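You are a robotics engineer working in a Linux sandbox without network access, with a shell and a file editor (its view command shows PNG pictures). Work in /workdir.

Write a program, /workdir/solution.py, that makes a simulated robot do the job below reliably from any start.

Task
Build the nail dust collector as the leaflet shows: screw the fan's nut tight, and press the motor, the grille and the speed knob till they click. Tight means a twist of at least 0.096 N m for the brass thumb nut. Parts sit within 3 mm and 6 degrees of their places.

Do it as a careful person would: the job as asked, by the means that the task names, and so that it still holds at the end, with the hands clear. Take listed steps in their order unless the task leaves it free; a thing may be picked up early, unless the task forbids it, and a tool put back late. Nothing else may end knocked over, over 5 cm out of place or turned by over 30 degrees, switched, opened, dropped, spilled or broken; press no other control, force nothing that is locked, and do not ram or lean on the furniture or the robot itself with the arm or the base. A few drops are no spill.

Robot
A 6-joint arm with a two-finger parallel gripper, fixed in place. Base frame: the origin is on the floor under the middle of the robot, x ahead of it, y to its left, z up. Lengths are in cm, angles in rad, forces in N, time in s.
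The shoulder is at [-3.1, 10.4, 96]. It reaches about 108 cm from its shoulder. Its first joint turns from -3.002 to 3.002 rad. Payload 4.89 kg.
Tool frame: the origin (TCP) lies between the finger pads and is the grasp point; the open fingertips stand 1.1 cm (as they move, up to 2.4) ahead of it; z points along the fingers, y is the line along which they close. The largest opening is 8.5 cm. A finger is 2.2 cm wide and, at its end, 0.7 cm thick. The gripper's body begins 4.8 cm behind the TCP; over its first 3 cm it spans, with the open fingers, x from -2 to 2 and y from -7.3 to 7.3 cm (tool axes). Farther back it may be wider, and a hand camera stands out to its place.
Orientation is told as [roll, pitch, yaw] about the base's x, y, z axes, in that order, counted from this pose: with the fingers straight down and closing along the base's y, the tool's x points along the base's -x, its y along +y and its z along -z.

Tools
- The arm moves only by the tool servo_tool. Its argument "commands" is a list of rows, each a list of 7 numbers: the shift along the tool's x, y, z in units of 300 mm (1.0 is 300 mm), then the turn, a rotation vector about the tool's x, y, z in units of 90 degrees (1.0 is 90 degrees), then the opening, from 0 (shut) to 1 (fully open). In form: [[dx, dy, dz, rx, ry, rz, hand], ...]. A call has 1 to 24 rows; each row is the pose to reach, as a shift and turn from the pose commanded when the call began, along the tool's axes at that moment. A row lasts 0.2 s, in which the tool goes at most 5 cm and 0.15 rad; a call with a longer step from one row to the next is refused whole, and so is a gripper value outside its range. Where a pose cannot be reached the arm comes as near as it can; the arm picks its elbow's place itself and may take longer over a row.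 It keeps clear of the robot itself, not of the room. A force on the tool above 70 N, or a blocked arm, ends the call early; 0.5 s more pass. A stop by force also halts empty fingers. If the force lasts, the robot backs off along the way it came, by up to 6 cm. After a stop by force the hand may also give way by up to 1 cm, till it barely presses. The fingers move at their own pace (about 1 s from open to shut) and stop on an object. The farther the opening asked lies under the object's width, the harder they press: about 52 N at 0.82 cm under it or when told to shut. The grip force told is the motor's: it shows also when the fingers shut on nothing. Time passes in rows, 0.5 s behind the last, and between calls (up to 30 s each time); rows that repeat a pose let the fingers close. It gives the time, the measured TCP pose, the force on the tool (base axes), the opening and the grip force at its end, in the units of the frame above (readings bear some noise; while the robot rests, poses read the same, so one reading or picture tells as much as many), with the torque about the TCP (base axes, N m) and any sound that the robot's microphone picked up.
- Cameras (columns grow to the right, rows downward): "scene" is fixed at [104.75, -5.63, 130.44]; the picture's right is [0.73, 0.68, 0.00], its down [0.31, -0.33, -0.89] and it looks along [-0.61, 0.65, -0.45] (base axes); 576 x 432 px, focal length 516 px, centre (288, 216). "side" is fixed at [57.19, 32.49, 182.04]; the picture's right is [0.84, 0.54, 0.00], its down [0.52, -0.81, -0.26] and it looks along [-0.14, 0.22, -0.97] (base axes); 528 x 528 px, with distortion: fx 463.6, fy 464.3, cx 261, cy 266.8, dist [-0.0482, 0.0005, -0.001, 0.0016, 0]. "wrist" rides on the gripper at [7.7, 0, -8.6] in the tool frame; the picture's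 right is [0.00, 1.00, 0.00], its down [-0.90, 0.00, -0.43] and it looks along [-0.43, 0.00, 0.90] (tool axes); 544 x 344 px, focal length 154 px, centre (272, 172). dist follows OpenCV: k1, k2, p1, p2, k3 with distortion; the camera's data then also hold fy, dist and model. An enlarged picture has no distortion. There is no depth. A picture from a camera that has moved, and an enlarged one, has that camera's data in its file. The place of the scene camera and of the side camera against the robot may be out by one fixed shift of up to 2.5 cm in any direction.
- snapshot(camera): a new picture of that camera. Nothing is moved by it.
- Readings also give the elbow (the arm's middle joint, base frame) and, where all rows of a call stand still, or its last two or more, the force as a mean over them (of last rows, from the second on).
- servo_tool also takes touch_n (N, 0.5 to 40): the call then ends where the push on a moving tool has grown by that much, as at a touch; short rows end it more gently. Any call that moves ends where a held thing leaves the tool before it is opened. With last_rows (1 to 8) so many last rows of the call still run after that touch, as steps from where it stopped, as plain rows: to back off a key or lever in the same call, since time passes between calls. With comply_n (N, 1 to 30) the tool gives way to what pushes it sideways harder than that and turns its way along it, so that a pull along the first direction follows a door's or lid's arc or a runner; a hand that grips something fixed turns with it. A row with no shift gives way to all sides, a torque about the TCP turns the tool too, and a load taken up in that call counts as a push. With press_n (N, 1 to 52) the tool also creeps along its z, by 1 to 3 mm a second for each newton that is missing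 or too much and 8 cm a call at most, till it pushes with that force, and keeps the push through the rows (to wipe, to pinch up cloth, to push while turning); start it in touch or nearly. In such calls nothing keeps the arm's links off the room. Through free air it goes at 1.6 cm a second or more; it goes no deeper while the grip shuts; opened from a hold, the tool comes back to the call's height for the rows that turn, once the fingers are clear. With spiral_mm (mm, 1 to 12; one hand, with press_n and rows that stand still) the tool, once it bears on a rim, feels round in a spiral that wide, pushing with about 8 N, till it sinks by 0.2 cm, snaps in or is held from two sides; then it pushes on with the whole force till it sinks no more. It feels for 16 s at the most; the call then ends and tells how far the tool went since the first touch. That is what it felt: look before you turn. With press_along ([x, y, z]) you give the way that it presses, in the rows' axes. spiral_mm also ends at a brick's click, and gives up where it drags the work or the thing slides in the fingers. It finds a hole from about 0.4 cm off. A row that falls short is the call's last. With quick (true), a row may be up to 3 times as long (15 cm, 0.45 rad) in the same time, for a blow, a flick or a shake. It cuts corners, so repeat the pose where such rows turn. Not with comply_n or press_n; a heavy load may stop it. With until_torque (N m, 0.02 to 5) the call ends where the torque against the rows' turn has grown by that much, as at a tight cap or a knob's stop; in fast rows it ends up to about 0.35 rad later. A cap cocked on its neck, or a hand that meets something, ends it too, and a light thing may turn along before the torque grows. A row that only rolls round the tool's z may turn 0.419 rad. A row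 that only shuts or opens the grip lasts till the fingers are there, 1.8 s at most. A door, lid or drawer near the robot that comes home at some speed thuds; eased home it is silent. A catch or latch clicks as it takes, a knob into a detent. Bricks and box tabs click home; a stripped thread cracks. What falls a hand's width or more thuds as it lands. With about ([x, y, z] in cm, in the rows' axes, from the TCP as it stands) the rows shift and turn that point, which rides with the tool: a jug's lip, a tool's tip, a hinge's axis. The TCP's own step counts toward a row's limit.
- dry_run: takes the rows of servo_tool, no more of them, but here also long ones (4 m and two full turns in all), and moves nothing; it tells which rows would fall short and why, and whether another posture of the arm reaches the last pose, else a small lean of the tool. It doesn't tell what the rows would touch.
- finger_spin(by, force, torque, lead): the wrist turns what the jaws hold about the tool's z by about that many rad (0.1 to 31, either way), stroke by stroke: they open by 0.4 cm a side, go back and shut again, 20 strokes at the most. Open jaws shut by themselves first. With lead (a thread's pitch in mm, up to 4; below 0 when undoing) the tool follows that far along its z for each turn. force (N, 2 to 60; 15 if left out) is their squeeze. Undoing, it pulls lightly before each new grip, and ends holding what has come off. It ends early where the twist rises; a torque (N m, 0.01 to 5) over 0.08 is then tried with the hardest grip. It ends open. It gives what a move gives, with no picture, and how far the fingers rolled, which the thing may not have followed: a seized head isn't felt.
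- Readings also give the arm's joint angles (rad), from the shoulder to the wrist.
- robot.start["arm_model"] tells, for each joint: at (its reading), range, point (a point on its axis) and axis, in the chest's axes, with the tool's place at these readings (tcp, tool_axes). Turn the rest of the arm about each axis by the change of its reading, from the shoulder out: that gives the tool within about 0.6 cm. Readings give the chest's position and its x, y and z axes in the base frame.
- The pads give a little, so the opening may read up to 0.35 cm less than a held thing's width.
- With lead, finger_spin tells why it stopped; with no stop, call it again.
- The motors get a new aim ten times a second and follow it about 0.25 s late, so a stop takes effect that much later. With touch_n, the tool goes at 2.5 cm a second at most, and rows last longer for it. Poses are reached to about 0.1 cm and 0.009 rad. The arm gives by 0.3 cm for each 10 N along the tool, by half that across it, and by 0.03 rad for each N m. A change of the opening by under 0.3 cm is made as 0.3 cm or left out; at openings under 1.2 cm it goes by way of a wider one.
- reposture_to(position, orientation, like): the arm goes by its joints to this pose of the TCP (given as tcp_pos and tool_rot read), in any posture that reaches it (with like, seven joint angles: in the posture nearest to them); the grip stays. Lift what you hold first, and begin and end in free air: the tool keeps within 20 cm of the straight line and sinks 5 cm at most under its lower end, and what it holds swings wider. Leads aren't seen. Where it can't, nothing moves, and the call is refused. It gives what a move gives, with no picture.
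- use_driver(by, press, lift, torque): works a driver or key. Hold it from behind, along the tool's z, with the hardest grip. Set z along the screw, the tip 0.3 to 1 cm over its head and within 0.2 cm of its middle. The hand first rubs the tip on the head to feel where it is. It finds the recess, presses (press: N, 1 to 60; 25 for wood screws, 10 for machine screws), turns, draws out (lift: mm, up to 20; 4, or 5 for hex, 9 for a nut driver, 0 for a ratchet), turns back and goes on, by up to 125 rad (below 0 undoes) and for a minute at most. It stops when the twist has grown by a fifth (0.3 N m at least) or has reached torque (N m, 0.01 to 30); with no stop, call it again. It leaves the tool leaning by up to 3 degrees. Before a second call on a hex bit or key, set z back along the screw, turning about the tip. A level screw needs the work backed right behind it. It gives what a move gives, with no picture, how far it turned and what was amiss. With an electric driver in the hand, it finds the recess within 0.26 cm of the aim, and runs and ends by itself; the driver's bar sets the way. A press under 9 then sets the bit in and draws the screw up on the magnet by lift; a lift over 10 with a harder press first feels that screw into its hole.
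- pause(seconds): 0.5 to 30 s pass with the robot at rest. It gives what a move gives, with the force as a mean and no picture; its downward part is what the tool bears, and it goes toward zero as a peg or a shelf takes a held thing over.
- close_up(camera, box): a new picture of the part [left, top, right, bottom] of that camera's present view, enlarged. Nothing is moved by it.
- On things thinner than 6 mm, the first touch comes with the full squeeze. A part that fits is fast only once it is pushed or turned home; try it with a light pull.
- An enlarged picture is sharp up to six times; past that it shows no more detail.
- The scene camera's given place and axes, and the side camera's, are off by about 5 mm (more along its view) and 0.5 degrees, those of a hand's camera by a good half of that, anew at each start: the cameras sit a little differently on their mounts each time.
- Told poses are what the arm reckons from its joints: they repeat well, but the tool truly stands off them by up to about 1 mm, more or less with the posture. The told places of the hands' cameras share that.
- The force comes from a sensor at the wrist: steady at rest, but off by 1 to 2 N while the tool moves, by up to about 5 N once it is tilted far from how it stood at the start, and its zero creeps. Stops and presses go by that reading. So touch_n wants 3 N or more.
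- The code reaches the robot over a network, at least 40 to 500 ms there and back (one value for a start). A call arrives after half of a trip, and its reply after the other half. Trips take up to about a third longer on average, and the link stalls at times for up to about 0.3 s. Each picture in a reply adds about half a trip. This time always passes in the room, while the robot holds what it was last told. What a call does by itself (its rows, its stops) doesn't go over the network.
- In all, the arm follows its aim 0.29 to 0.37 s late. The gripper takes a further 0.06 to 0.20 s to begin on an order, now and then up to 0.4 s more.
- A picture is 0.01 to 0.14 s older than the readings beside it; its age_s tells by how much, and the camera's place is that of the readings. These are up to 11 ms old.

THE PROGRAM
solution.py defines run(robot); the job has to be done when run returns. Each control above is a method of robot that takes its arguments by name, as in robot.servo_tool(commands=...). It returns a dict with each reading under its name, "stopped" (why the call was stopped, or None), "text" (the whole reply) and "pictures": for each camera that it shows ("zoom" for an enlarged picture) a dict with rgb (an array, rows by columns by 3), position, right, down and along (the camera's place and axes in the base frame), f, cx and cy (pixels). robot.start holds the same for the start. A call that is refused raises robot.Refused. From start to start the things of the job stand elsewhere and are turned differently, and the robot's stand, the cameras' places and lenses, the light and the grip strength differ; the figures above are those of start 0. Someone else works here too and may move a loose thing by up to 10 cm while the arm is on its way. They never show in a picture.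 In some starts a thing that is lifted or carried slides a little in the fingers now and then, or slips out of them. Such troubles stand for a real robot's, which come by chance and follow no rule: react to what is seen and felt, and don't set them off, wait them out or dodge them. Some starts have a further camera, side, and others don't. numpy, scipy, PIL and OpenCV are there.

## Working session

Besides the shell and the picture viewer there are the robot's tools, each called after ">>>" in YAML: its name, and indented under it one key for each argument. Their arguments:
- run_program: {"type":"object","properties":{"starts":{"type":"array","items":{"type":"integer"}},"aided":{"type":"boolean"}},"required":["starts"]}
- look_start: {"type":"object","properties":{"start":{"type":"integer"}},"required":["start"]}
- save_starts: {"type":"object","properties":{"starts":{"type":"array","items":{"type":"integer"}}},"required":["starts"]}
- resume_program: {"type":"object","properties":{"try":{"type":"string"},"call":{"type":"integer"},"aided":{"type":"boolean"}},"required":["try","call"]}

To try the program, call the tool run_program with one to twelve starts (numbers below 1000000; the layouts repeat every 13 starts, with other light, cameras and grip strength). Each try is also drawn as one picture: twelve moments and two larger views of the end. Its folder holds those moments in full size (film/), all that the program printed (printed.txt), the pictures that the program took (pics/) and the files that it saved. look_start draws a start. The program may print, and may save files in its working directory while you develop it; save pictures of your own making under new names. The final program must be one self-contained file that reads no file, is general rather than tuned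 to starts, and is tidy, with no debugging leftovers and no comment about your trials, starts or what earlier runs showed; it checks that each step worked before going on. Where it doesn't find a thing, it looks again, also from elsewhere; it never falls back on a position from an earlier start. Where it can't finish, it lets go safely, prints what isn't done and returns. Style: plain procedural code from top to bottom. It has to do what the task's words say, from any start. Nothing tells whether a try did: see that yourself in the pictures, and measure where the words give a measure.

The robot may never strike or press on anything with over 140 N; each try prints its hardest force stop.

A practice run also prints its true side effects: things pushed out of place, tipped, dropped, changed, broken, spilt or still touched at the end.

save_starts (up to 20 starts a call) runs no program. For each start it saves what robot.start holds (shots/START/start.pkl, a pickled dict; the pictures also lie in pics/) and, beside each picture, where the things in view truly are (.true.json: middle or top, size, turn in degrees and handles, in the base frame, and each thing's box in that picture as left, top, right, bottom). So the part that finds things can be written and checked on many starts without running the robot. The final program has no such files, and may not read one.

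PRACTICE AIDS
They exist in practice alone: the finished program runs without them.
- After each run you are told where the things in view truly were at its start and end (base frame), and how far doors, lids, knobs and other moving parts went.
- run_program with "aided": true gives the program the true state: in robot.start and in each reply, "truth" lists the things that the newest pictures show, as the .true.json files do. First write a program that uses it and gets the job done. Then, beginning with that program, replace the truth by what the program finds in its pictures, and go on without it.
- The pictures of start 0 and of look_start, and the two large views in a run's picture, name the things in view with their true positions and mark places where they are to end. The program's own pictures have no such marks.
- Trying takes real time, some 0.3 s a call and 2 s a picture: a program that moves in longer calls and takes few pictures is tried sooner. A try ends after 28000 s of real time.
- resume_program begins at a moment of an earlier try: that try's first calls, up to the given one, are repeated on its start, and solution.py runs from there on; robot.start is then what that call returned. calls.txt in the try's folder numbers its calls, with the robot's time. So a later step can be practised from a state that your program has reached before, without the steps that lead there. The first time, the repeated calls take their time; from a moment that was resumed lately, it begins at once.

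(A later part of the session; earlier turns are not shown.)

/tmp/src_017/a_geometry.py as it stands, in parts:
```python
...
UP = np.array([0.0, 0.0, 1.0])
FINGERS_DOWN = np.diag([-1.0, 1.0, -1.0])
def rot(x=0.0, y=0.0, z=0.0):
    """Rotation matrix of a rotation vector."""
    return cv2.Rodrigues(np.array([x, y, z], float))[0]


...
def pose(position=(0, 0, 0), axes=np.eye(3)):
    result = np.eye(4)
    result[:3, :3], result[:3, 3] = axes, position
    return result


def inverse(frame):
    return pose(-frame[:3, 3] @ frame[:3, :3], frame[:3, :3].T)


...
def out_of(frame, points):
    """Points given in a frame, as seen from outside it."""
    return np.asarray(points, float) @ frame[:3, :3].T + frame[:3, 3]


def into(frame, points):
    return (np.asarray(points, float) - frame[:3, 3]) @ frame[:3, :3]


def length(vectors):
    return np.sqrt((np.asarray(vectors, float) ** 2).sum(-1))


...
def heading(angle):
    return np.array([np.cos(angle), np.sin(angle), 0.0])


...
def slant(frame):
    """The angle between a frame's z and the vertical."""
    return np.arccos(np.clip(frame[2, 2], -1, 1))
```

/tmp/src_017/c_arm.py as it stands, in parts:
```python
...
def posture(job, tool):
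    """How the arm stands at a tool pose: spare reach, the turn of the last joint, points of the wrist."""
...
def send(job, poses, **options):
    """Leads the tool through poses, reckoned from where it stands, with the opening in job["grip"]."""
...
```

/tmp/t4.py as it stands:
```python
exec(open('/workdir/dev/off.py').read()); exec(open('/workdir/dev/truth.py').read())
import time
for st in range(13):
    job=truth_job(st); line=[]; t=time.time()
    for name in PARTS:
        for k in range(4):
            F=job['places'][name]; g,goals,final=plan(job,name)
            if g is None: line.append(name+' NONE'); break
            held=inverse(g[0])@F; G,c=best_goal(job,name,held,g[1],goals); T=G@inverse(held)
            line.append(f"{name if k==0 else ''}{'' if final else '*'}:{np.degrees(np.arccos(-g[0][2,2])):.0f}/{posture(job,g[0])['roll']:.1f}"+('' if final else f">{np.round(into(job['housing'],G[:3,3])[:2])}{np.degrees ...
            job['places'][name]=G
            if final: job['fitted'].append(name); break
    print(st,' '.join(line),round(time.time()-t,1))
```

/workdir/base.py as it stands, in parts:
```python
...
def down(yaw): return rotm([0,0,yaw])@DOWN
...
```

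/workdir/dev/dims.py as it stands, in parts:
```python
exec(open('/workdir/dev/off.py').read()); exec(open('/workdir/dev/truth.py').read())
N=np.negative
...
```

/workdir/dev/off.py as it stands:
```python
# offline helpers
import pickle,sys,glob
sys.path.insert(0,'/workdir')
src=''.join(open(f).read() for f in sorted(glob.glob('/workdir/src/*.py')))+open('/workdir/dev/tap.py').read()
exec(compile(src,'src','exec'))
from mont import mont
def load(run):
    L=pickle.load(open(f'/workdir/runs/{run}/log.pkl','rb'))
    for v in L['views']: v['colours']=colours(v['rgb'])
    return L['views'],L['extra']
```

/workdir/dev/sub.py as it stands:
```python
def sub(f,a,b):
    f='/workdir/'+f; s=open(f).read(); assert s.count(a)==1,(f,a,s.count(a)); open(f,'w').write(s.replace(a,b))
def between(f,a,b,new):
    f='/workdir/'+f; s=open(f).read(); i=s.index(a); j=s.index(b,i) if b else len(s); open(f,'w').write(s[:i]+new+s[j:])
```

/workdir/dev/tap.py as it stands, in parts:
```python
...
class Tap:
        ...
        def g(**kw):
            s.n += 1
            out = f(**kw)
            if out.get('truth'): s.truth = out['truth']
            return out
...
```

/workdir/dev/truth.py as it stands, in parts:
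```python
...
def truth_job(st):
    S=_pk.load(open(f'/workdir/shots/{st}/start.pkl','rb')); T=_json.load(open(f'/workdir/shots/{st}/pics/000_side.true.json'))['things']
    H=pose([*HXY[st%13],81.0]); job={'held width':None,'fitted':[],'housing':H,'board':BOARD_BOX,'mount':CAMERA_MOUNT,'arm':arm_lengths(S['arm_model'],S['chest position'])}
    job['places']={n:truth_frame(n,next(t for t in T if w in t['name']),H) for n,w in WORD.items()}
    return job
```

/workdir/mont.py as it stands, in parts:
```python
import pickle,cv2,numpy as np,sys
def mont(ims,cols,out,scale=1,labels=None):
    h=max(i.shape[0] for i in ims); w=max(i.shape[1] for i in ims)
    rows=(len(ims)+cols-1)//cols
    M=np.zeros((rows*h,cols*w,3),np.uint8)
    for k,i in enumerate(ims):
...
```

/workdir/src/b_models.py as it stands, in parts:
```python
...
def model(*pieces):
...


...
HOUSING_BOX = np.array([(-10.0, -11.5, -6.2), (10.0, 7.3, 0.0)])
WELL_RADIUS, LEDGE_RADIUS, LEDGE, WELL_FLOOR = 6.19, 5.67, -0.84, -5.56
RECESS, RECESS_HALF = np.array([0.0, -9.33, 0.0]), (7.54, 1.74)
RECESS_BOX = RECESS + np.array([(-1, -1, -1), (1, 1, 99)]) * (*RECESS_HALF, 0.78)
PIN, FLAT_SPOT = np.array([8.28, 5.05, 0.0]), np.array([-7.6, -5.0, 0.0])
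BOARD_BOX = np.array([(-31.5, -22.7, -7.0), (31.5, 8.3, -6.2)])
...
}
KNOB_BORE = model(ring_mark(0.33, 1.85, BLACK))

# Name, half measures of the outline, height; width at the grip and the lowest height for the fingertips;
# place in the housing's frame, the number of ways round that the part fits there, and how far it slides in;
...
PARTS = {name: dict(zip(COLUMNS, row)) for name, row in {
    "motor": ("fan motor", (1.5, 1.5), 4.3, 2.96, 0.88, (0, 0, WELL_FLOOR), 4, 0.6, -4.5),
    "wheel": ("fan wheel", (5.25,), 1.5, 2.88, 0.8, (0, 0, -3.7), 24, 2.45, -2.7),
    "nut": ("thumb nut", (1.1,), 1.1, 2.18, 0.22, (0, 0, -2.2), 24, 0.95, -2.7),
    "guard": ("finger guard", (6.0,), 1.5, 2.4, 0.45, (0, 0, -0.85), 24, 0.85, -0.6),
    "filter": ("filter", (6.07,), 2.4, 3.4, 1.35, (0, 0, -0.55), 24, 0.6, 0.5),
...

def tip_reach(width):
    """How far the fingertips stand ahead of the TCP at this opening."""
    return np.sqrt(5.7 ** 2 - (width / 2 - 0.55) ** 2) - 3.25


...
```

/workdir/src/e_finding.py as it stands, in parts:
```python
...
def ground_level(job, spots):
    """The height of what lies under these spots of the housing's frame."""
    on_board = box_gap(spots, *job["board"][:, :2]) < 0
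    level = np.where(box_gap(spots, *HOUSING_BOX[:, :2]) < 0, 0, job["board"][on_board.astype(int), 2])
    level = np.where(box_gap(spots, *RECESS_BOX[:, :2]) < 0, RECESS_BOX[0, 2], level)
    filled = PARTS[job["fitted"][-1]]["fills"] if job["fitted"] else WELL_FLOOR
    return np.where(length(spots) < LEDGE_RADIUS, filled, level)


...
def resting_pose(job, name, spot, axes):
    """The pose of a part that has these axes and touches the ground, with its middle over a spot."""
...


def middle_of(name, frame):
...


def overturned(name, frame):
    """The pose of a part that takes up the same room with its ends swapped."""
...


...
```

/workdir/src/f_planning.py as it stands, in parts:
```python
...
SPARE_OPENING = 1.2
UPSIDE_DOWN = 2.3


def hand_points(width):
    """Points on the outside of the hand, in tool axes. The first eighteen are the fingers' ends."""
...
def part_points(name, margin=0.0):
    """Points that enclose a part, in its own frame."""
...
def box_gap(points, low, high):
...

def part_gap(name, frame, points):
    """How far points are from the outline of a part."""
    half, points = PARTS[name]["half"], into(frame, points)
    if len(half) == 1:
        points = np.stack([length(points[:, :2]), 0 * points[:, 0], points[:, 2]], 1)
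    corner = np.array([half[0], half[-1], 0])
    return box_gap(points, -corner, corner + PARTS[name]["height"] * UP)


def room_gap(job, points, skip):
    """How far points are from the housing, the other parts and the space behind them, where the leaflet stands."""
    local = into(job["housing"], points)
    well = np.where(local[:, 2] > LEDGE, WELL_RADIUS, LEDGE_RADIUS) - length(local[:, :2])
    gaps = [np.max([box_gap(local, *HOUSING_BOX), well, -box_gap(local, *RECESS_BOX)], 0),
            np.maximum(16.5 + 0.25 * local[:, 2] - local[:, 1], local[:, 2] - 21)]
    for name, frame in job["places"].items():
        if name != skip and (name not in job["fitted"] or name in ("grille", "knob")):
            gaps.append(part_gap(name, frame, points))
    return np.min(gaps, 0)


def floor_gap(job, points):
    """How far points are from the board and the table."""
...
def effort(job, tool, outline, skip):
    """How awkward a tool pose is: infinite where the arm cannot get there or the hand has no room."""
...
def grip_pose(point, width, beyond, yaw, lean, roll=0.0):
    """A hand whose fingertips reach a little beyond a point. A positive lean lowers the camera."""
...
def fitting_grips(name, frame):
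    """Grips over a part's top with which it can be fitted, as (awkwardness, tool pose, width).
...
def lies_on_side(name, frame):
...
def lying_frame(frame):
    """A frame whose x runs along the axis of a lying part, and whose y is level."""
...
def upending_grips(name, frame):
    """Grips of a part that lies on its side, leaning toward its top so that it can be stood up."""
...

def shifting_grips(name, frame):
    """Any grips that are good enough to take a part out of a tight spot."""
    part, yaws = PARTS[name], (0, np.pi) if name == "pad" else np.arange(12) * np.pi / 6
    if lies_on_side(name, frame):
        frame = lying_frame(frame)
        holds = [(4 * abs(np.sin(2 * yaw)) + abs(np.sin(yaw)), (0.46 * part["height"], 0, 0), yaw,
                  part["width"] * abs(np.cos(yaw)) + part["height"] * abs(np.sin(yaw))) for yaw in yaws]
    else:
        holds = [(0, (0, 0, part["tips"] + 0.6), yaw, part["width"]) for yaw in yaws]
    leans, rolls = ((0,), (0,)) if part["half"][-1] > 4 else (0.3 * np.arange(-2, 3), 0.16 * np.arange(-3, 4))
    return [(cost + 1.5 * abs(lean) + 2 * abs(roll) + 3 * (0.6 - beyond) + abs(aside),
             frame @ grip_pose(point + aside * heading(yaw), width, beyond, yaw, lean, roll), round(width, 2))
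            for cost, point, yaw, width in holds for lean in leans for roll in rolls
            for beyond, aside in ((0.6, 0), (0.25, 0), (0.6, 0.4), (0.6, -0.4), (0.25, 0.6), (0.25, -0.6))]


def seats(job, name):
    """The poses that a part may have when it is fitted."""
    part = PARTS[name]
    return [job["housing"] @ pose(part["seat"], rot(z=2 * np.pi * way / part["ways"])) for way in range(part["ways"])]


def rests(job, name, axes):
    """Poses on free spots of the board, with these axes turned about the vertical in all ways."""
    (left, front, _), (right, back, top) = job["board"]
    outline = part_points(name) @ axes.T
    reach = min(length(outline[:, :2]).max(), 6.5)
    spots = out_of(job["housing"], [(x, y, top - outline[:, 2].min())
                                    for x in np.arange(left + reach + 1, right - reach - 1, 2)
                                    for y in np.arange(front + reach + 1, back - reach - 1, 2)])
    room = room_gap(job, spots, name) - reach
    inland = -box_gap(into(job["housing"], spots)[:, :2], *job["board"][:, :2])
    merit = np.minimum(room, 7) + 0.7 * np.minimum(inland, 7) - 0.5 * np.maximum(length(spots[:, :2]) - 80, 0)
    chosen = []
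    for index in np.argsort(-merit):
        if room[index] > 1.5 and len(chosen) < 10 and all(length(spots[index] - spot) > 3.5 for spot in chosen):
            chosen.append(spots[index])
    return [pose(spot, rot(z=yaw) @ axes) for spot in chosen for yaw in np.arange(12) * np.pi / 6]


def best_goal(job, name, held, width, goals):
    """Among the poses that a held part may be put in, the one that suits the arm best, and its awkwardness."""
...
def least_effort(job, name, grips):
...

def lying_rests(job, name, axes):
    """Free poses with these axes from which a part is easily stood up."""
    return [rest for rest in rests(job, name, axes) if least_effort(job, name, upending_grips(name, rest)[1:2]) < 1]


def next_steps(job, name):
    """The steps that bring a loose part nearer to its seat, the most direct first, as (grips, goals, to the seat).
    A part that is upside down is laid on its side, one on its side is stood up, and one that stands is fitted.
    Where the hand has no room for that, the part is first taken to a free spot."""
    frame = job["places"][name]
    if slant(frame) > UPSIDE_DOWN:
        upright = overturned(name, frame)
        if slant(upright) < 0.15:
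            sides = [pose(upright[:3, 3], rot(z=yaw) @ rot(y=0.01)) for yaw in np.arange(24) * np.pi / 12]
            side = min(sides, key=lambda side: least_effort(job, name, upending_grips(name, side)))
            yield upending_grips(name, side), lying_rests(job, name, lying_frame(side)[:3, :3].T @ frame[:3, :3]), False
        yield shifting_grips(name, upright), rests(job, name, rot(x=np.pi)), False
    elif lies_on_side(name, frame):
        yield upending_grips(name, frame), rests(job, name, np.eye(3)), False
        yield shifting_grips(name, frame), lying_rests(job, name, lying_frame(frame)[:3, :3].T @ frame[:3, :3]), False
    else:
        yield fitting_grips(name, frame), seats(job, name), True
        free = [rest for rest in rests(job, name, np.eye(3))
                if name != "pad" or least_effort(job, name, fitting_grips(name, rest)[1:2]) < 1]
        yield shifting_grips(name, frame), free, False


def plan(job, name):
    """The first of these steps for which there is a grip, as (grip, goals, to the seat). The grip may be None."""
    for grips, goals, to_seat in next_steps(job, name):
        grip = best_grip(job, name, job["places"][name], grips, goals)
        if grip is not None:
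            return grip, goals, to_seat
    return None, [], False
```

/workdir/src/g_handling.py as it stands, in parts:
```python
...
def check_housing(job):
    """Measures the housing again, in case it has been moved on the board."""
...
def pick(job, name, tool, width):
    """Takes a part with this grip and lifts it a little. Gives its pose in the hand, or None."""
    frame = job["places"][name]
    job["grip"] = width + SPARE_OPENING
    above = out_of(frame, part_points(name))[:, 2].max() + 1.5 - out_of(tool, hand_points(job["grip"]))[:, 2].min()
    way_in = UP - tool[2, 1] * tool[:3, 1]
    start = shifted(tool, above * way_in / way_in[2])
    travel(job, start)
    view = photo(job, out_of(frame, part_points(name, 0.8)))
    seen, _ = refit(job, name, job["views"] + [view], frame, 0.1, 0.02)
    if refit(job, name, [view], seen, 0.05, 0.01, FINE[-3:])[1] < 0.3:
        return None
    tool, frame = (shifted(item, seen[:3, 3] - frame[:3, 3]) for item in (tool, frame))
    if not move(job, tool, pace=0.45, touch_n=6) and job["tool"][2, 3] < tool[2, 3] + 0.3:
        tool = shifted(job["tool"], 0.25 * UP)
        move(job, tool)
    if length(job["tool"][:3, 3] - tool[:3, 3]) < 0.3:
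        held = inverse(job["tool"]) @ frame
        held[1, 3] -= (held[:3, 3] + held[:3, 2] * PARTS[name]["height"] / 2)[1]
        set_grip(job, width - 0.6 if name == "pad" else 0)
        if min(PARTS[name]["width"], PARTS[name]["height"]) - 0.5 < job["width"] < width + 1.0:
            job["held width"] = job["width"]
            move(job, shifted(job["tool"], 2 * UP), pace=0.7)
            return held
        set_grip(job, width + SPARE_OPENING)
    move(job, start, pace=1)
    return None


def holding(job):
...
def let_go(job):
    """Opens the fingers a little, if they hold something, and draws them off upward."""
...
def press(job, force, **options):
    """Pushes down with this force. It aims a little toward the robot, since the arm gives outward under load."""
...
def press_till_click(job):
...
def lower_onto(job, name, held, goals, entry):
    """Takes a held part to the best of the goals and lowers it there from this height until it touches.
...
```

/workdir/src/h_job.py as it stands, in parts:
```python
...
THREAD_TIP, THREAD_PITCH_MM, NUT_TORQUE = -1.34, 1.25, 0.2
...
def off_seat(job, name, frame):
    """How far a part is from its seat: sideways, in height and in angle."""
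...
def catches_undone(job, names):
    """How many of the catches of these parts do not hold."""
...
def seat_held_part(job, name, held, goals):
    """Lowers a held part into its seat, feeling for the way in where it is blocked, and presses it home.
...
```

```bash
cd /workdir && cat > /tmp/e2.py <<'EOF'
exec(open('dev/sub.py').read())
H='src/h_job.py'
between(H,'def seat_held_part','def install','''def seat_held_part(job, name, held, goals):
    """Lowers a held part into its seat, feeling for the way in where it is blocked, and presses it home.
    Gives its pose in the hand, and whether it has to be put aside."""
    for _ in range(3):
        held = lower_onto(job, name, held, goals, PARTS[name]["entry"])
        for options in ({}, {"spiral_mm": 3}):
            if holding(job):
                press(job, 7, **options)
            if not holding(job):
                return held, False
            if off_seat(job, name, job["tool"] @ held)[1] < 0.35:
                if catches_undone(job, job["fitted"] + [name]) > 0:
                    press_till_click(job)
                return held, False
    return held, True


def start_held_nut(job, name, held, goals):
    """Sets the held nut on the tip of the thread and gives it its first turn under a light push.
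    A nut that slides over the thread is upside down. Gives its pose in the hand, and whether to put it aside."""
    held = lower_onto(job, name, held, goals, PARTS[name]["entry"])
    nut = job["tool"] @ held
    above_tip = into(job["housing"], nut[:3, 3])[2] - THREAD_TIP
    if not holding(job) or above_tip > 0.3:
        return held, holding(job)
    if above_tip < -0.45:
        return overturned(name, held), True
    axis, turns = pose(nut[:3, 3]), np.arange(0.13, min(2.6 - posture(job, job["tool"])["roll"], 3.0), 0.13)
    send(job, [axis @ pose(axes=rot(z=-turn)) @ inverse(axis) @ job["tool"] for turn in turns], press_n=3)
    return held, False


def handle(job, name):
    """Takes a loose part one step on: into its seat, or to a better place on the board.
    Its place is forgotten if it slips out or cannot be gripped, so that it is looked for anew."""
    grip, goals, to_seat = plan(job, name)
    if grip is None:
        del job["places"][name]
        return
    held, aside = pick(job, name, *grip), False
    if held is None:
        return
    if to_seat:
        held, aside = (start_held_nut if name == "nut" else seat_held_part)(job, name, held, goals)
    if aside:
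        goals = rests(job, name, rot(x=np.pi * (slant(job["tool"] @ held) > UPSIDE_DOWN)))
    if aside or not to_seat:
        held = lower_onto(job, name, held, goals, 1.0)
    job["places"][name] = job["tool"] @ held
    if not holding(job):
        del job["places"][name]
    let_go(job)
    if aside:
        check_housing(job)


''')
between(H,'def start_thread','def tighten','')
EOF
python3 /tmp/e2.py; cat > /tmp/ng.py <<'EOF'
exec(open('/workdir/dev/off.py').read())
import time
def case(run,name,n):
    V,E=load(run); v=[v for v in V if v.get('name')==name and v['n']==n][0]; S=[s for s in V if s.get('phase')=='survey' and s['n']<n][-1]
    job={'housing':E['H'],'board':BOARD_BOX,'mount':E['mount'],'arm':E['arm'],'fitted':S['fitted'],'places':dict(S['places'])}; job['places'][name]=v['F']
    return job
def why(job,name,tool,width):
    o=hand_points(width+SPARE_OPENING); st=posture(job,tool); P=np.vstack([out_of(tool,o),st['links']]); r,f=room_gap(job,P,name),floor_gap(job,P)
    return st['spare'],st['roll'],st['bend'],r[:-3].min(),f[18:-3].min(),f[:18].min(),r[-3:].min(),effort(job,tool,o,name)
if __name__=='__main__':
  for run,name,n in (('017_start8','nut',171),('017_start10','knob',301)):
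    job=case(run,name,n); F=job['places'][name]; print(name,(inverse(job['housing'])@F)[:3,2:].T, {k:into(job['housing'],f[:3,3]).round(1) for k,f in job['places'].items() if k=='pad'})
    G=shifting_grips(name,F); W=np.array([why(job,name,t,w) for c,t,w in G]); print('feasible',np.isfinite(W[:,-1]).sum(),len(G))
    for i in np.argsort(-np.minimum(np.minimum(W[:,3],W[:,0]-1.25),np.minimum(W[:,4],W[:,5]+.13)))[:4]: print(i,G[i][2],W[i])
    t=time.time(); g,goals,fin=plan(job,name); print(g and (g[1],slant(g[0]@pose(axes=FINGERS_DOWN))),time.time()-t)
EOF
python3 /tmp/ng.py; python3 /tmp/t4.py
```

```text
nut [[ -0.78    0.626   0.012]
 [ -6.321 -15.609  -5.075]] {'pad': array([ -6.4, -18.7,  -6.1])}
feasible 15 2520
989 2.04 [14.748  2.659  0.992  0.462  2.058  0.63  20.183  2.946]
2164 2.04 [14.748 -0.483  0.992  0.462  2.058  0.63  20.183  2.263]
2158 2.04 [16.17  -0.401  0.967  0.508  1.623  0.308 19.904  2.078]
995 2.04 [16.17   2.74   0.967  0.508  1.623  0.308 19.904    inf]
(np.float64(2.04), np.float64(0.2940419699684873)) 0.8864336013793945
knob [[ 0.293  0.956  0.017]
 [14.075  4.148 -5.11 ]] {'pad': array([ -4.2, -16.7,  -6.1])}
feasible 10 2520
905 2.7 [ 2.225 -2.665  0.991  1.013  2.03   0.611 15.048  2.156]
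901 2.7 [ 2.711 -2.662  0.991  0.691  2.025  0.606 15.047  2.534]
904 2.7 [ 3.195 -2.659  0.991  0.669  2.02   0.601 15.046  2.524]
903 2.7 [ 2.307 -2.664  0.991  0.742  1.695  0.276 14.714  2.5  ]
(np.float64(1.9), np.float64(0.33696020663550136)) 0.39296770095825195
0 motor:0/-0.9 wheel:0/0.1 nut:0/-0.6 guard:28/-0.2 filter:0/0.0 grille:0/-0.1 knob:7/-2.4 pad:0/0.3 0.4
1 motor*:34/0.5>[  8. -20.]57/0.7 :0/-0.0 wheel:0/-0.1 nut:0/-0.8 guard:34/-0.3 filter:0/-0.1 grille:7/-0.0 knob:14/-2.1 pad:0/0.9 0.5
2 motor*:1/0.1>[-18.   1.]0/-2.1 *:29/1.2>[  2. -20.]61/0.2 :0/-0.2 wheel:9/1.1 nut:0/-1.2 guard:0/-0.0 filter:0/0.0 grille:7/0.5 knob:0/0.0 pad:0/1.2 1.8
3 motor*:34/1.7>[-18.  -7.]34/-0.6 *:29/1.2>[-18. -16.]61/-0.2 :0/0.7 wheel:0/-0.0 nut:0/-1.0 guard:0/-0.1 filter:0/-0.1 grille:0/0.0 knob:0/0.7 pad:0/0.8 1.6
4 motor*:33/0.1>[-26.  -9.]34/2.5 *:29/-1.0>[-26. -12.]61/-0.4 :0/-0.1 wheel:0/-0.0 nut:0/-0.1 guard:28/0.0 filter:0/-0.0 grille:6/0.6 knob:7/-1.1 pad:0/0.9 1.5
5 motor*:33/0.2>[-18. -13.]34/2.2 *:29/-1.4>[-20. -16.]61/-0.2 :0/0.1 wheel:9/1.0 nut:0/0.1 guard:7/-0.1 filter:7/-0.2 grille:6/0.3 knob:0/0.3 pad:0/1.0 1.7
6 motor*:30/-1.4>[-18. -14.]61/-0.2 :0/0.1 wheel:0/-0.1 nut:39/-1.2 guard:7/-0.1 filter:0/0.0 grille:0/0.1 knob:0/-0.1 pad:0/0.4 0.7
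7 motor*:13/0.0>[-18.  -9.]0/-0.0 *:33/-0.0>[-28. -10.]57/0.6 :0/0.1 wheel:0/0.1 nut:0/0.5 guard:28/-0.1 filter:0/-0.1 grille:2/0.3 knob:14/-2.0 pad:7/0.9 1.7
8 motor*:1/-0.4>[-26.  -9.]0/-2.0 *:29/1.3>[-20. -20.]61/-0.2 :0/0.2 wheel:0/0.1 nut:28/-0.8 guard:28/-0.1 filter:0/-0.1 grille:7/-1.0 knob:14/-0.3 pad:0/0.8 1.6
9 motor*:18/1.0>[ 16. -13.]17/2.0 *:38/-1.2>[-28.  -6.]52/0.3 :0/-0.2 wheel:0/0.0 nut:0/0.1 guard:41/-0.3 filter:0/0.1 grille:0/-0.0 knob:0/-0.6 pad:0/1.4 1.5
10 motor:0/-0.4 wheel:0/0.0 nut:0/0.2 guard:28/-0.2 filter:0/-0.1 grille:7/-0.1 knob:7/0.5 pad*:18/0.5>[-24. -15.]18/0.2 :0/0.4 0.9
11 motor*:16/0.1>[-16. -13.]17/-0.1 *:33/-0.2>[  6. -18.]57/0.6 :0/-0.7 wheel:0/-0.1 nut:37/-1.3 guard:28/-0.1 filter:0/-0.0 grille:0/-0.0 knob:7/0.7 pad:0/0.1 1.5
12 motor*:1/-0.0>[ 16. -15.]0/2.0 *:33/-1.3>[-16. -10.]57/-0.6 :0/0.6 wheel:0/0.1 nut:0/0.3 guard:14/-0.0 filter:0/-0.1 grille:6/0.3 knob:0/-0.8 pad:0/0.6 1.8
```

```bash
cd /workdir && cat > /tmp/mc.py <<'EOF'
exec(open('/workdir/dev/off.py').read()); exec(open('/workdir/dev/truth.py').read())
import time, multiprocessing as mp
def chain(job,name):
    line=[]
    for k in range(6):
        F=job['places'][name]; g,goals,final=plan(job,name)
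        if g is None: return line+['NONE']
        held=inverse(g[0])@F; G,c=best_goal(job,name,held,g[1],goals); job['places'][name]=G
        line.append(round(slant(G),1))
        if final: return line
    return line+['LOOP']
def one(seed):
    r=np.random.default_rng(seed); st=seed%13; job=truth_job(st); names=list(PARTS); name=r.choice(sys.argv[1].split(','))
    for n in names[:names.index(name)]: job['fitted'].append(n); job['places'][n]=seats(job,n)[0]
    a=into(job['housing'],job['places'][name][:3,3])[:2]; b=np.array(PARTS[name]['seat'][:2])
    for _ in range(200):
        spot=a+(b-a)*r.uniform(0,1)+r.normal(0,4,2)
        tilt={'motor':[0,np.pi/2,np.pi/2],'nut':[0,np.pi,np.pi/2],'knob':[0,np.pi,np.pi/2,np.pi/2]}.get(name,[0]); tilt=r.choice(tilt)
        F=resting_pose(job,name,spot,rot(z=r.uniform(0,6.28))@rot(y=tilt))
        P=out_of(F,part_points(name)); L=into(job['housing'],P); g=ground_level(job,L[:,:2])
        if np.ptp(g)>.1 or L[:,1].max()>16: continue
        if any(part_gap(o,f,P).min()<0 or part_gap(name,F,out_of(f,part_points(o))).min()<0 for o,f in job['places'].items() if o!=name and o not in job['fitted']): continue
        break
    job['places'][name]=F; t=time.time(); c=chain(job,name)
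    return st,name,np.round(into(job['housing'],middle_of(name,F)),1),round(tilt,1),c,round(time.time()-t,1)
if __name__=='__main__':
    R=mp.Pool(mp.cpu_count()).map(one,range(int(sys.argv[2])))
    bad=[x for x in R if isinstance(x[4][-1],str)]
    print(len(R),len(bad),'max time',max(x[5] for x in R),'mean steps',np.mean([len(x[4]) for x in R]))
    for x in sorted(bad,key=lambda x:x[1])[:45]: print(*x[:4],[str(v) for v in x[4]])
EOF
nproc; OMP_NUM_THREADS=1 timeout 550 python3 /tmp/mc.py motor,nut,knob 260
```

```text
2
260 35 max time 1.4 mean steps 2.173076923076923
8 knob [2.8 3.4 2.1] 3.1 ['NONE']
2 knob [ 2.9 -3.2  2. ] 1.6 ['NONE']
6 knob [ 6.3 -2.8  0.8] 0.0 ['NONE']
0 knob [11.  10.8 -6. ] 1.6 ['NONE']
0 knob [12.8  9.4 -6.2] 0.0 ['NONE']
0 knob [ 7.2 -0.1  1.1] 3.1 ['NONE']
0 knob [3.5 2.2 2.1] 3.1 ['NONE']
2 knob [ 2.  -0.4  1.8] 0.0 ['NONE']
6 knob [ 0.8 -0.4  2.1] 3.1 ['NONE']
3 knob [2.7 2.9 1.8] 0.0 ['NONE']
8 knob [ 1.  -2.9  2.1] 3.1 ['NONE']
2 knob [1.3 3.4 2. ] 1.6 ['NONE']
1 knob [4.1 6.  0.8] 0.0 ['NONE']
8 knob [12.1  3.5 -5.2] 1.6 ['NONE']
9 knob [ 0.7 -0.8  2. ] 1.6 ['NONE']
4 knob [ 7.  11.9 -6. ] 1.6 ['NONE']
10 knob [ 5.6 -4.2  0.8] 0.0 ['NONE']
2 knob [6.6 3.1 1. ] 1.6 ['NONE']
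1 motor [-14.9  -4.5  -4.7] 1.6 ['NONE']
3 motor [-2.  -3.3 -3.8] 0.0 ['NONE']
8 motor [-0.9 -2.7 -3.8] 0.0 ['NONE']
9 motor [ 1.3  2.4 -4.1] 1.6 ['NONE']
12 motor [ 2.5 -0.1 -4.1] 1.6 ['NONE']
1 motor [-13.6  -4.3  -4.7] 1.6 ['NONE']
1 motor [-0.2  1.5 -4.1] 1.6 ['NONE']
1 motor [-18.7  -9.6  -4.7] 1.6 ['NONE']
4 motor [-0.4 -2.6 -4.1] 1.6 ['NONE']
6 motor [-1.5 -1.3 -4.1] 1.6 ['NONE']
9 nut [  2.5 -12.3  -5.1] 1.6 ['NONE']
3 nut [ 5.6 -9.6 -0.1] 3.1 ['NONE']
10 nut [-5.6 -9.2 -0.3] 0.0 ['NONE']
11 nut [ 4.1  1.7 -1.6] 1.6 ['NONE']
7 nut [ 4.5  0.5 -1.6] 1.6 ['NONE']
10 nut [ -1.5 -12.9  -5.5] 3.1 ['NONE']
7 nut [-1.7 -4.  -2.3] 0.0 ['NONE']
```

```bash
cd /workdir && cat > /tmp/e3.py <<'EOF'
exec(open('dev/sub.py').read())
F='src/f_planning.py'
between(F,'def part_gap','def room_gap','''def part_gap(name, frame, points):
    """How far points are from the outline of a part. A disc is a low rim with a hub."""
    part, points = PARTS[name], into(frame, points)
    if len(part["half"]) == 2:
        return box_gap(points, -np.array([*part["half"], 0]), np.array([*part["half"], part["height"]]))
    points = np.stack([length(points[:, :2]), points[:, 2]], 1)
    tiers = (part["half"][0], part["rim"]), (part["width"] / 2, part["height"])
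    return np.min([box_gap(points, np.array([-radius, 0]), np.array([radius, top])) for radius, top in tiers], 0)


''')
B='src/b_models.py'
between(B,'# Name, half measures','def tip_reach','''# Name, half measures of the outline, height in all and at the rim; width at the grip and the lowest height for
# the fingertips; place in the housing's frame, the number of ways round that the part fits there, and how far
# it slides in.
COLUMNS = ("label", "half", "height", "rim", "width", "tips", "seat", "ways", "entry")
PARTS = {name: dict(zip(COLUMNS, row)) for name, row in {
    "motor": ("fan motor", (1.5, 1.5), 4.3, 1.0, 2.96, 0.88, (0, 0, WELL_FLOOR), 4, 0.6),
    "wheel": ("fan wheel", (5.25,), 1.5, 1.0, 2.88, 0.8, (0, 0, -3.7), 24, 2.45),
    "nut": ("thumb nut", (1.1,), 1.1, 1.1, 2.18, 0.22, (0, 0, -2.2), 24, 0.95),
    "guard": ("finger guard", (6.0,), 1.5, 0.25, 2.4, 0.45, (0, 0, -0.85), 24, 0.85),
    "filter": ("filter", (6.07,), 2.4, 1.1, 3.4, 1.35, (0, 0, -0.55), 24, 0.6),
    "grille": ("grille", (6.6,), 2.2, 1.0, 4.2, 1.3, (0, 0, 0), 24, 1.2),
    "knob": ("speed knob", (1.05,), 1.9, 1.9, 2.1, 0.6, PIN, 24, 1.0),
    "pad": ("wrist pad", (7.5, 1.7), 2.5, 2.5, 3.4, 1.15, RECESS + RECESS_BOX[0] * UP, 2, 0.8),
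}.items()}


''')
sub('src/e_finding.py','''    filled = PARTS[job["fitted"][-1]]["fills"] if job["fitted"] else WELL_FLOOR
''','''    covers = [PARTS[name] for name in job["fitted"] if name in DISCS]
    filled = max([WELL_FLOOR] + [part["seat"][2] + part["rim"] for part in covers])
''')
sub(B,'''KNOB_BORE = model(''','''DISCS = ("wheel", "guard", "filter", "grille")
KNOB_BORE = model(''')
sub(F,'''if part["half"][-1] > 4 else''','''if name in DISCS else''')
EOF
python3 /tmp/e3.py; grep -n "fills" src/*.py; cat >> /tmp/mc.py <<'EOF'
EOF
python3 - <<'EOF'
s=open('/tmp/mc.py').read()
s=s.replace("if g is None: return line+['NONE']","if g is None: return line+[explain(job,name)]")
s=s.replace("def one(seed)","""def explain(job,name):
    G,goals,_=list(next_steps(job,name))[-1]; W=[]
    for c,tool,width in G:
        o=hand_points(width+SPARE_OPENING); st=posture(job,tool); P=np.vstack([out_of(tool,o),st['links']]); r,f=room_gap(job,P,name),floor_gap(job,P)
        W.append([st['spare']-1.5,2.7-abs(st['roll']),st['bend']-.55,r[:-3].min()-.25,f[18:-3].min()-.25,f[:18].min()-.12,r[-3:].min()-7.5])
    W=np.array(W); i=W.min(1).argmax(); K='spare roll bend room floor tips links'.split()
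    return f"feas{(W.min(1)>0).sum()} goals{len(goals)} {K[W[i].argmin()]}{W[i].min():.2f}"
def one(seed)""")
open('/tmp/mc.py','w').write(s)
EOF
OMP_NUM_THREADS=1 timeout 550 python3 /tmp/mc.py motor,nut,knob 260
```

```text
260 23 max time 3.3 mean steps 2.2192307692307693
0 knob [11.  10.8 -6. ] 1.6 ['feas0 goals48 room-0.14']
0 knob [12.8  9.4 -6.2] 0.0 ['feas0 goals120 tips-0.17']
8 knob [12.1  3.5 -5.2] 1.6 ['feas0 goals47 tips-0.05']
9 knob [ 0.7 -0.8  2. ] 1.6 ['feas0 goals46 room-0.10']
4 knob [ 7.  11.9 -6. ] 1.6 ['feas0 goals48 roll-0.32']
2 knob [6.6 3.1 1. ] 1.6 ['feas0 goals40 room-0.01']
1 motor [-14.9  -4.5  -4.7] 1.6 ['feas228 goals0 bend0.45']
3 motor [-2.  -3.3 -3.8] 0.0 ['feas0 goals120 room-0.13']
8 motor [-0.9 -2.7 -3.8] 0.0 ['feas0 goals120 room-0.15']
9 motor [ 1.3  2.4 -4.1] 1.6 ['feas0 goals7 room-0.05']
12 motor [ 2.5 -0.1 -4.1] 1.6 ['feas0 goals19 room-0.30']
1 motor [-13.6  -4.3  -4.7] 1.6 ['feas125 goals0 bend0.45']
1 motor [-0.2  1.5 -4.1] 1.6 ['feas5 goals0 room0.30']
1 motor [-18.7  -9.6  -4.7] 1.6 ['feas791 goals0 bend0.45']
4 motor [-0.4 -2.6 -4.1] 1.6 ['feas0 goals15 room-0.22']
6 motor [-1.5 -1.3 -4.1] 1.6 ['feas0 goals16 room-0.01']
9 nut [  2.5 -12.3  -5.1] 1.6 ['feas0 goals45 room-0.24']
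3 nut [ 5.6 -9.6 -0.1] 3.1 ['feas0 goals120 room-0.06']
10 nut [-5.6 -9.2 -0.3] 0.0 ['feas0 goals120 room-0.10']
11 nut [ 4.1  1.7 -1.6] 1.6 ['feas2 goals48 room0.10']
7 nut [ 4.5  0.5 -1.6] 1.6 ['feas0 goals48 room-0.00']
10 nut [ -1.5 -12.9  -5.5] 3.1 ['feas0 goals120 room-0.45']
7 nut [-1.7 -4.  -2.3] 0.0 ['feas0 goals120 room-0.05']
```

```bash
cd /workdir && cat > /tmp/e4.py <<'EOF'
exec(open('dev/sub.py').read())
F='src/f_planning.py'
between(F,'def shifting_grips','def seats','''def shifting_grips(name, frame):
    """Any grips that are good enough to take a part out of a tight spot. The motor may be taken by its shaft."""
    part, yaws = PARTS[name], (0, np.pi) if name == "pad" else np.arange(12) * np.pi / 6
    if lies_on_side(name, frame):
        frame, shaft = lying_frame(frame), (SHAFT_GRIP, 0, 0)
        holds = [(4 * abs(np.sin(2 * yaw)) + abs(np.sin(yaw)), (0.46 * part["height"], 0, 0), yaw,
                  part["width"] * abs(np.cos(yaw)) + part["height"] * abs(np.sin(yaw))) for yaw in yaws]
        yaws = (0, np.pi)
    else:
        holds, shaft = [(0, (0, 0, part["tips"] + 0.6), yaw, part["width"]) for yaw in yaws], (0, 0, SHAFT_GRIP)
    if name == "motor":
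        holds += [(4, shaft, yaw, SHAFT_WIDTH) for yaw in yaws]
    leans, rolls = ((0,), (0,)) if name in DISCS else (0.3 * np.arange(-2, 3), 0.16 * np.arange(-3, 4))
    bites = [(0.6, aside, 0) for aside in (0, 0.4, -0.4)] + [(0.25, 0, 0)]
    bites += [(0.2, aside, 0.6) for aside in (0, 0.7, -0.7)]
    return [(cost + 1.5 * abs(lean) + 2 * abs(roll) + 3 * (0.6 - beyond) + abs(aside) + 3 * narrower,
             frame @ grip_pose(point + aside * heading(yaw), width, beyond, yaw, lean, roll), width - narrower)
            for cost, point, yaw, width in holds for lean in leans for roll in rolls for beyond, aside, narrower in bites]


''')
sub(F,'UPSIDE_DOWN = 2.3\n','SHAFT_GRIP, SHAFT_WIDTH = 3.1, 0.8\nUPSIDE_DOWN = 2.3\n')
between(F,'def lying_rests','def next_steps','''def handy_rests(job, name, axes, next_grips):
    """The free poses with these axes in which the arm takes the part most easily with its next grip."""
    free = rests(job, name, axes)
    costs = [least_effort(job, name, next_grips(name, rest)[:2]) for rest in free]
    return [rest for rest, cost in zip(free, costs) if cost < max(1, min(costs) + 0.3)]


''')
between(F,'def next_steps','def plan','''def next_steps(job, name):
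    """The steps that bring a loose part nearer to its seat, the most direct first, as (grips, goals, to the seat).
    A part that is upside down is laid on its side, one on its side is stood up, and one that stands is fitted.
    Where the hand has no room for that, the part is first taken to a free spot."""
    frame = job["places"][name]
    if slant(frame) > UPSIDE_DOWN:
        upright = overturned(name, frame)
        if slant(upright) < 0.15:
            sides = [pose(upright[:3, 3], rot(z=yaw) @ rot(y=0.01)) for yaw in np.arange(24) * np.pi / 12]
            side = min(sides, key=lambda side: least_effort(job, name, upending_grips(name, side)))
            axes = lying_frame(side)[:3, :3].T @ frame[:3, :3]
            yield upending_grips(name, side), handy_rests(job, name, axes, upending_grips), False
        yield shifting_grips(name, upright), rests(job, name, rot(x=np.pi)), False
    elif lies_on_side(name, frame):
        yield upending_grips(name, frame), rests(job, name, np.eye(3)), False
        axes = lying_frame(frame)[:3, :3].T @ frame[:3, :3]
        yield shifting_grips(name, frame), handy_rests(job, name, axes, upending_grips), False
    else:
        yield fitting_grips(name, frame), seats(job, name), True
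        free = handy_rests(job, name, np.eye(3), fitting_grips) if name == "pad" else rests(job, name, np.eye(3))
        yield shifting_grips(name, frame), free, False


''')
sub('src/g_handling.py','''min(PARTS[name]["width"], PARTS[name]["height"]) - 0.5''','''max(0.4, min(width, PARTS[name]["width"], PARTS[name]["height"]) - 0.5)''')
EOF
python3 /tmp/e4.py; OMP_NUM_THREADS=1 timeout 570 python3 /tmp/mc.py motor,nut,knob 260; python3 /tmp/t4.py | cut -c1-120
```

```text
260 14 max time 4.1 mean steps 2.2807692307692307
0 knob [11.  10.8 -6. ] 1.6 ['feas0 goals49 roll-0.09']
0 knob [12.8  9.4 -6.2] 0.0 ['feas0 goals120 spare-0.13']
9 knob [ 0.7 -0.8  2. ] 1.6 ['feas0 goals50 room-0.10']
4 knob [ 7.  11.9 -6. ] 1.6 ['feas0 goals52 roll-0.32']
1 motor [-14.9  -4.5  -4.7] 1.6 ['feas443 goals0 bend0.45']
1 motor [-13.6  -4.3  -4.7] 1.6 ['feas246 goals0 bend0.45']
1 motor [-0.2  1.5 -4.1] 1.6 ['feas27 goals0 bend0.45']
1 motor [-18.7  -9.6  -4.7] 1.6 ['feas1305 goals0 bend0.45']
9 nut [  2.5 -12.3  -5.1] 1.6 ['feas0 goals50 room-0.11']
3 nut [ 5.6 -9.6 -0.1] 3.1 ['feas0 goals120 room-0.11']
10 nut [-5.6 -9.2 -0.3] 0.0 ['feas0 goals120 room-0.03']
7 nut [ 4.5  0.5 -1.6] 1.6 ['feas8 goals49 room0.23']
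10 nut [ -1.5 -12.9  -5.5] 3.1 ['feas0 goals120 tips-0.43']
7 nut [-1.7 -4.  -2.3] 0.0 ['feas0 goals120 spare-0.15']
0 motor:0/-0.9 wheel:0/0.1 nut:0/-0.6 guard:28/-0.2 filter:0/0.0 grille:0/-0.1 knob:7/-2.4 pad:0/0.3 0.4
1 motor*:34/0.5>[  8. -20.]57/0.7 :0/-0.0 wheel:0/-0.1 nut:0/-0.8 guard:34/-0.3 filter:0/-0.1 grille:7/-0.0 knob:14/1.2 
2 motor*:16/0.1>[-22.  -7.]17/2.1 *:29/-1.3>[  2. -20.]61/0.2 :0/-0.2 wheel:9/1.1 nut:0/-1.2 guard:0/-0.0 filter:0/0.0 g
3 motor*:34/1.7>[-18.  -7.]34/-0.6 *:29/1.2>[-18. -16.]61/-0.2 :0/0.7 wheel:0/-0.0 nut:0/-1.0 guard:0/-0.1 filter:0/-0.1
4 motor*:33/0.1>[-22.  -9.]34/1.9 *:29/-1.7>[-26. -12.]61/-0.4 :0/-0.1 wheel:0/-0.0 nut:0/-0.1 guard:28/0.0 filter:0/-0.
5 motor*:33/0.2>[-18. -13.]34/2.2 *:29/-1.4>[-20. -16.]61/-0.2 :0/0.1 wheel:9/1.0 nut:0/0.1 guard:7/-0.1 filter:7/-0.2 g
6 motor*:30/-1.4>[-18. -14.]61/-0.2 :0/0.1 wheel:0/-0.1 nut:39/-1.2 guard:7/-0.1 filter:0/0.0 grille:0/0.1 knob:0/-0.1 p
7 motor*:13/0.0>[-18.  -9.]0/-0.0 *:33/-0.0>[-28. -10.]57/0.3 :0/-0.1 wheel:0/0.1 nut:0/0.5 guard:28/-0.1 filter:0/-0.1 
8 motor*:1/-0.4>[-26.  -9.]0/1.6 *:29/-1.7>[-20. -20.]61/-0.2 :0/0.2 wheel:0/0.1 nut:28/-0.8 guard:28/-0.1 filter:0/-0.1
9 motor*:18/1.0>[ 16. -13.]17/2.0 *:33/-1.2>[-28.  -6.]57/0.5 :0/0.0 wheel:0/0.0 nut:0/0.1 guard:41/-0.3 filter:0/0.1 gr
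10 motor:0/-0.4 wheel:0/0.0 nut:0/0.2 guard:28/-0.2 filter:0/-0.1 grille:7/-0.1 knob:7/0.5 pad*:18/0.5>[-24. -15.]18/0.2
11 motor*:16/0.1>[-16. -13.]17/-0.1 *:29/-0.2>[-16. -14.]61/-0.6 :0/-0.2 wheel:0/-0.1 nut:37/-1.3 guard:28/-0.1 filter:0
12 motor*:1/-0.0>[-20.  -5.]0/-1.6 *:33/1.8>[-20. -10.]57/-0.6 :0/-0.1 wheel:0/0.1 nut:0/0.3 guard:14/-0.0 filter:0/-0.1
```

```bash
cd /workdir && sed -i 's/next_grips(name, rest)\[:2\]/next_grips(name, rest)[1:2]/' src/f_planning.py && cat > /tmp/t5.py <<'EOF'
exec(open('/workdir/dev/off.py').read()); exec(open('/workdir/dev/truth.py').read())
for st in range(13):
    job=truth_job(st); F=resting_pose(job,'motor',np.array([-14.9,-4.5]),rot(y=np.pi/2)); job['places']['motor']=F
    R=rests(job,'motor',rot(y=np.pi/2)); c=[least_effort(job,'motor',upending_grips('motor',r)[1:2]) for r in R]
    print(st,len(R),np.round(np.sort(c)[:4],2),[tuple(into(job['housing'],r[:3,3])[:2].round().astype(int).tolist()) for r in R[::12]])
    if st==1: print({k:into(job['housing'],f[:3,3]).round(1).tolist() for k,f in job['places'].items()})
EOF
python3 /tmp/t5.py
```

```text
0 24 [0.57 0.64 0.66 0.7 ] [(-18, -11), (-18, -15)]
1 0 [] []
{'motor': [-16.6, -4.5, -4.7], 'wheel': [-27.2, -15.4, -6.2], 'nut': [13.3, -16.1, -6.2], 'guard': [22.4, 3.4, -6.2], 'filter': [-19.1, 3.8, -6.2], 'grille': [28.6, -15.8, -6.2], 'knob': [13.1, -10.9, -6.2], 'pad': [-6.5, -18.4, -6.2]}
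2 60 [0.57 0.57 0.58 0.58] [(-18, -3), (-18, -7), (-18, 1), (-22, -7), (18, -9)]
3 24 [0.57 0.67 0.67 0.68] [(-18, -7), (-18, -11)]
4 48 [0.58 0.58 0.59 0.62] [(-18, -9), (-22, -9), (-26, -9), (18, -7)]
5 96 [0.57 0.57 0.57 0.58] [(-20, -5), (-18, -9), (-18, -1), (-24, -5), (-18, -13), (-22, -1), (-22, -9), (-20, -17)]
6 48 [0.57 0.57 0.64 0.66] [(-20, -9), (-18, -13), (-24, -9), (16, -15)]
7 24 [0.58 0.58 0.65 0.67] [(-18, -9), (-24, -9)]
8 72 [0.57 0.58 0.58 0.58] [(-22, -11), (-18, -9), (-20, -15), (-26, -9), (14, -17), (18, -9)]
9 60 [0.68 0.73 0.86 0.86] [(16, -13), (18, -7), (18, -3), (22, -5), (18, 1)]
10 48 [0.58 0.59 0.59 0.59] [(-20, -7), (-18, -11), (-24, -7), (-18, -3)]
11 36 [0.58 0.58 0.61 0.62] [(-18, -9), (-24, -7), (-16, -13)]
12 96 [0.57 0.57 0.58 0.65] [(-20, -5), (-18, -1), (16, -15), (18, -9), (-18, -9), (18, -5), (22, -7), (18, -1)]
```

```bash
cd /workdir && cat > /tmp/e5.py <<'EOF'
exec(open('dev/sub.py').read())
F='src/f_planning.py'
sub(F,'''    reach = min(length(outline[:, :2]).max(), 6.5)
''','''    middle = outline.mean(0) * (1, 1, 0)
    reach = min(length((outline - middle)[:, :2]).max(), 6.5)
''')
sub(F,'''[pose(spot, rot(z=yaw) @ axes) for spot in chosen''','''[pose(spot, rot(z=yaw)) @ pose(-middle, axes) for spot in chosen''')
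EOF
python3 /tmp/e5.py; python3 /tmp/t5.py | cut -c1-100; python3 /tmp/t4.py | cut -c1-100;  OMP_NUM_THREADS=1 timeout 500 python3 /tmp/mc.py wheel,guard,filter,grille,pad 200
```

```text
0 120 [0.58 0.58 0.58 0.62] [(-20, -11), (-20, -15), (-24, -9), (-18, -7), (2, -17), (-16, -13), (-2
1 120 [0.59 0.59 0.6  0.62] [(-20, -9), (-24, -7), (-20, -13), (4, -17), (-28, -5), (-2, -1), (16, -
{'motor': [-16.6, -4.5, -4.7], 'wheel': [-27.2, -15.4, -6.2], 'nut': [13.3, -16.1, -6.2], 'guard': [
2 120 [0.57 0.57 0.57 0.58] [(-22, -5), (-20, -1), (-18, -7), (-24, -9), (-20, 3), (14, -9), (-2, -1
3 120 [0.57 0.57 0.57 0.58] [(-20, -7), (-20, -11), (-18, -3), (-18, 1), (8, -19), (-24, -7), (-2, 1
4 120 [0.58 0.58 0.59 0.59] [(-20, -9), (-24, -9), (-28, -9), (-20, -13), (-18, -5), (4, -17), (-28,
5 120 [0.57 0.57 0.58 0.58] [(-22, -5), (-22, -9), (-20, 1), (-26, -5), (-20, -13), (-24, -1), (-18,
6 120 [0.57 0.57 0.58 0.6 ] [(-22, -9), (-20, -13), (-26, -9), (-18, -9), (-18, -5), (14, -15), (-2,
7 108 [0.58 0.58 0.58 0.63] [(-20, -9), (-24, -9), (-28, -9), (-18, -5), (-18, -13), (6, -17), (-30,
8 120 [0.57 0.57 0.58 0.58] [(-24, -11), (-20, -9), (-22, -15), (-18, -3), (-28, -11), (-24, -7), (1
9 120 [0.57 0.57 0.62 0.65] [(-20, -9), (-26, -7), (6, -17), (-30, -7), (12, -15), (-2, -1), (14, -1
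10 120 [0.58 0.58 0.58 0.59] [(-22, -7), (-26, -7), (-20, -11), (-20, -3), (-18, -7), (-18, 1), (-24
11 120 [0.58 0.58 0.58 0.58] [(-20, -9), (-26, -7), (-18, -13), (-30, -5), (2, -17), (6, -17), (-18,
12 120 [0.57 0.57 0.58 0.58] [(-22, -5), (-20, -1), (14, -15), (16, -9), (-20, -9), (-26, -5), (-18,
0 motor:0/-0.9 wheel:0/0.1 nut:0/-0.6 guard:28/-0.2 filter:0/0.0 grille:0/-0.1 knob:7/-2.4 pad:0/0.3
1 motor*:34/0.5>[  8. -20.]57/0.7 :0/-0.0 wheel:0/-0.1 nut:0/-0.8 guard:34/-0.3 filter:0/-0.1 grille
2 motor*:1/0.1>[-25.  -3.]0/2.1 *:29/-1.2>[  2. -20.]61/0.2 :0/-0.2 wheel:9/1.1 nut:0/-1.2 guard:0/-
3 motor*:34/-1.4>[ 10. -17.]34/0.4 *:29/-1.1>[-18. -16.]61/-0.2 :0/0.7 wheel:0/-0.0 nut:0/-1.0 guard
4 motor*:33/0.1>[-19. -11.]34/2.4 *:29/-1.2>[-26. -12.]61/-0.4 :0/-0.1 wheel:0/-0.0 nut:0/-0.1 guard
5 motor*:33/0.2>[-21. -15.]34/2.3 *:29/-1.4>[-20. -16.]61/-0.2 :0/0.1 wheel:9/1.0 nut:0/0.1 guard:7/
6 motor*:30/-1.4>[-18. -14.]61/-0.2 :0/0.1 wheel:0/-0.1 nut:39/-1.2 guard:7/-0.1 filter:0/0.0 grille
7 motor*:13/0.0>[-25.  -7.]0/0.1 *:33/0.1>[-28. -10.]57/0.3 :0/-0.1 wheel:0/0.1 nut:0/0.5 guard:28/-
8 motor*:1/-0.4>[-24. -11.]0/-2.0 *:29/1.3>[-20. -20.]61/-0.2 :0/0.2 wheel:0/0.1 nut:28/-0.8 guard:2
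9 motor*:18/1.0>[-29.  -5.]17/2.0 *:33/-1.2>[-28.  -6.]57/0.5 :0/0.0 wheel:0/0.0 nut:0/0.1 guard:41/
10 motor:0/-0.4 wheel:0/0.0 nut:0/0.2 guard:28/-0.2 filter:0/-0.1 grille:7/-0.1 knob:7/0.5 pad*:18/0
11 motor*:16/0.1>[-23.  -5.]17/-0.0 *:33/-0.0>[-16. -14.]57/-0.6 :0/-0.2 wheel:0/-0.1 nut:37/-1.3 gu
12 motor*:1/-0.0>[ 16. -17.]0/2.0 *:33/-1.3>[-20. -10.]57/-0.6 :0/-0.1 wheel:0/0.1 nut:0/0.3 guard:1
200 8 max time 0.6 mean steps 1.02
3 pad [  1.5 -13.3  -5.2] 0 ['feas0 goals87 room-1.27']
6 pad [  3.6 -12.9  -5.2] 0 ['feas0 goals87 room-1.28']
6 pad [ -7.1 -14.   -5.2] 0 ['feas0 goals87 tips-0.29']
7 pad [ -5.1 -12.4  -5.2] 0 ['feas0 goals74 room-1.78']
5 pad [-5.6 -9.4 -5.2] 0 ['feas0 goals87 room-1.47']
6 pad [ -6.6 -13.3  -5.2] 0 ['feas0 goals87 room-0.95']
3 pad [  0.3 -14.3  -5.2] 0 ['feas0 goals87 room-0.33']
5 pad [ -5.  -14.3  -5.2] 0 ['feas0 goals87 room-0.07']
```

```bash
cd /workdir && cat > /tmp/e6.py <<'EOF'
exec(open('dev/sub.py').read())
F='src/f_planning.py'
sub(F,'''    room = room_gap(job, spots, name) - reach
    inland = -box_gap(into(job["housing"], spots)[:, :2], *job["board"][:, :2])
''','''    flat = into(job["housing"], spots)[:, :2]
    room = np.minimum(room_gap(job, spots, name), box_gap(flat, *HOUSING_BOX[:, :2])) - reach
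    inland = -box_gap(flat, *job["board"][:, :2])
''')
EOF
python3 /tmp/e6.py; cat > dev/x_flip.py <<'EOF'

# the nut and the knob are first turned upside down on purpose
_www=which_way_up; FLIPPED=set()
def which_way_up(job,name,views,frame,expected):
    F=_www(job,name,views,frame,expected)
    if name in('nut','knob') and (id(job),name) not in FLIPPED and slant(F)<.1:
        FLIPPED.add((id(job),name)); print('  FLIP',name); return overturned(name,F)
    return F
EOF
./build.sh dev/tap.py dev/truth.py dev/x_d.py dev/x_flip.py
```

```text
(no output)
```

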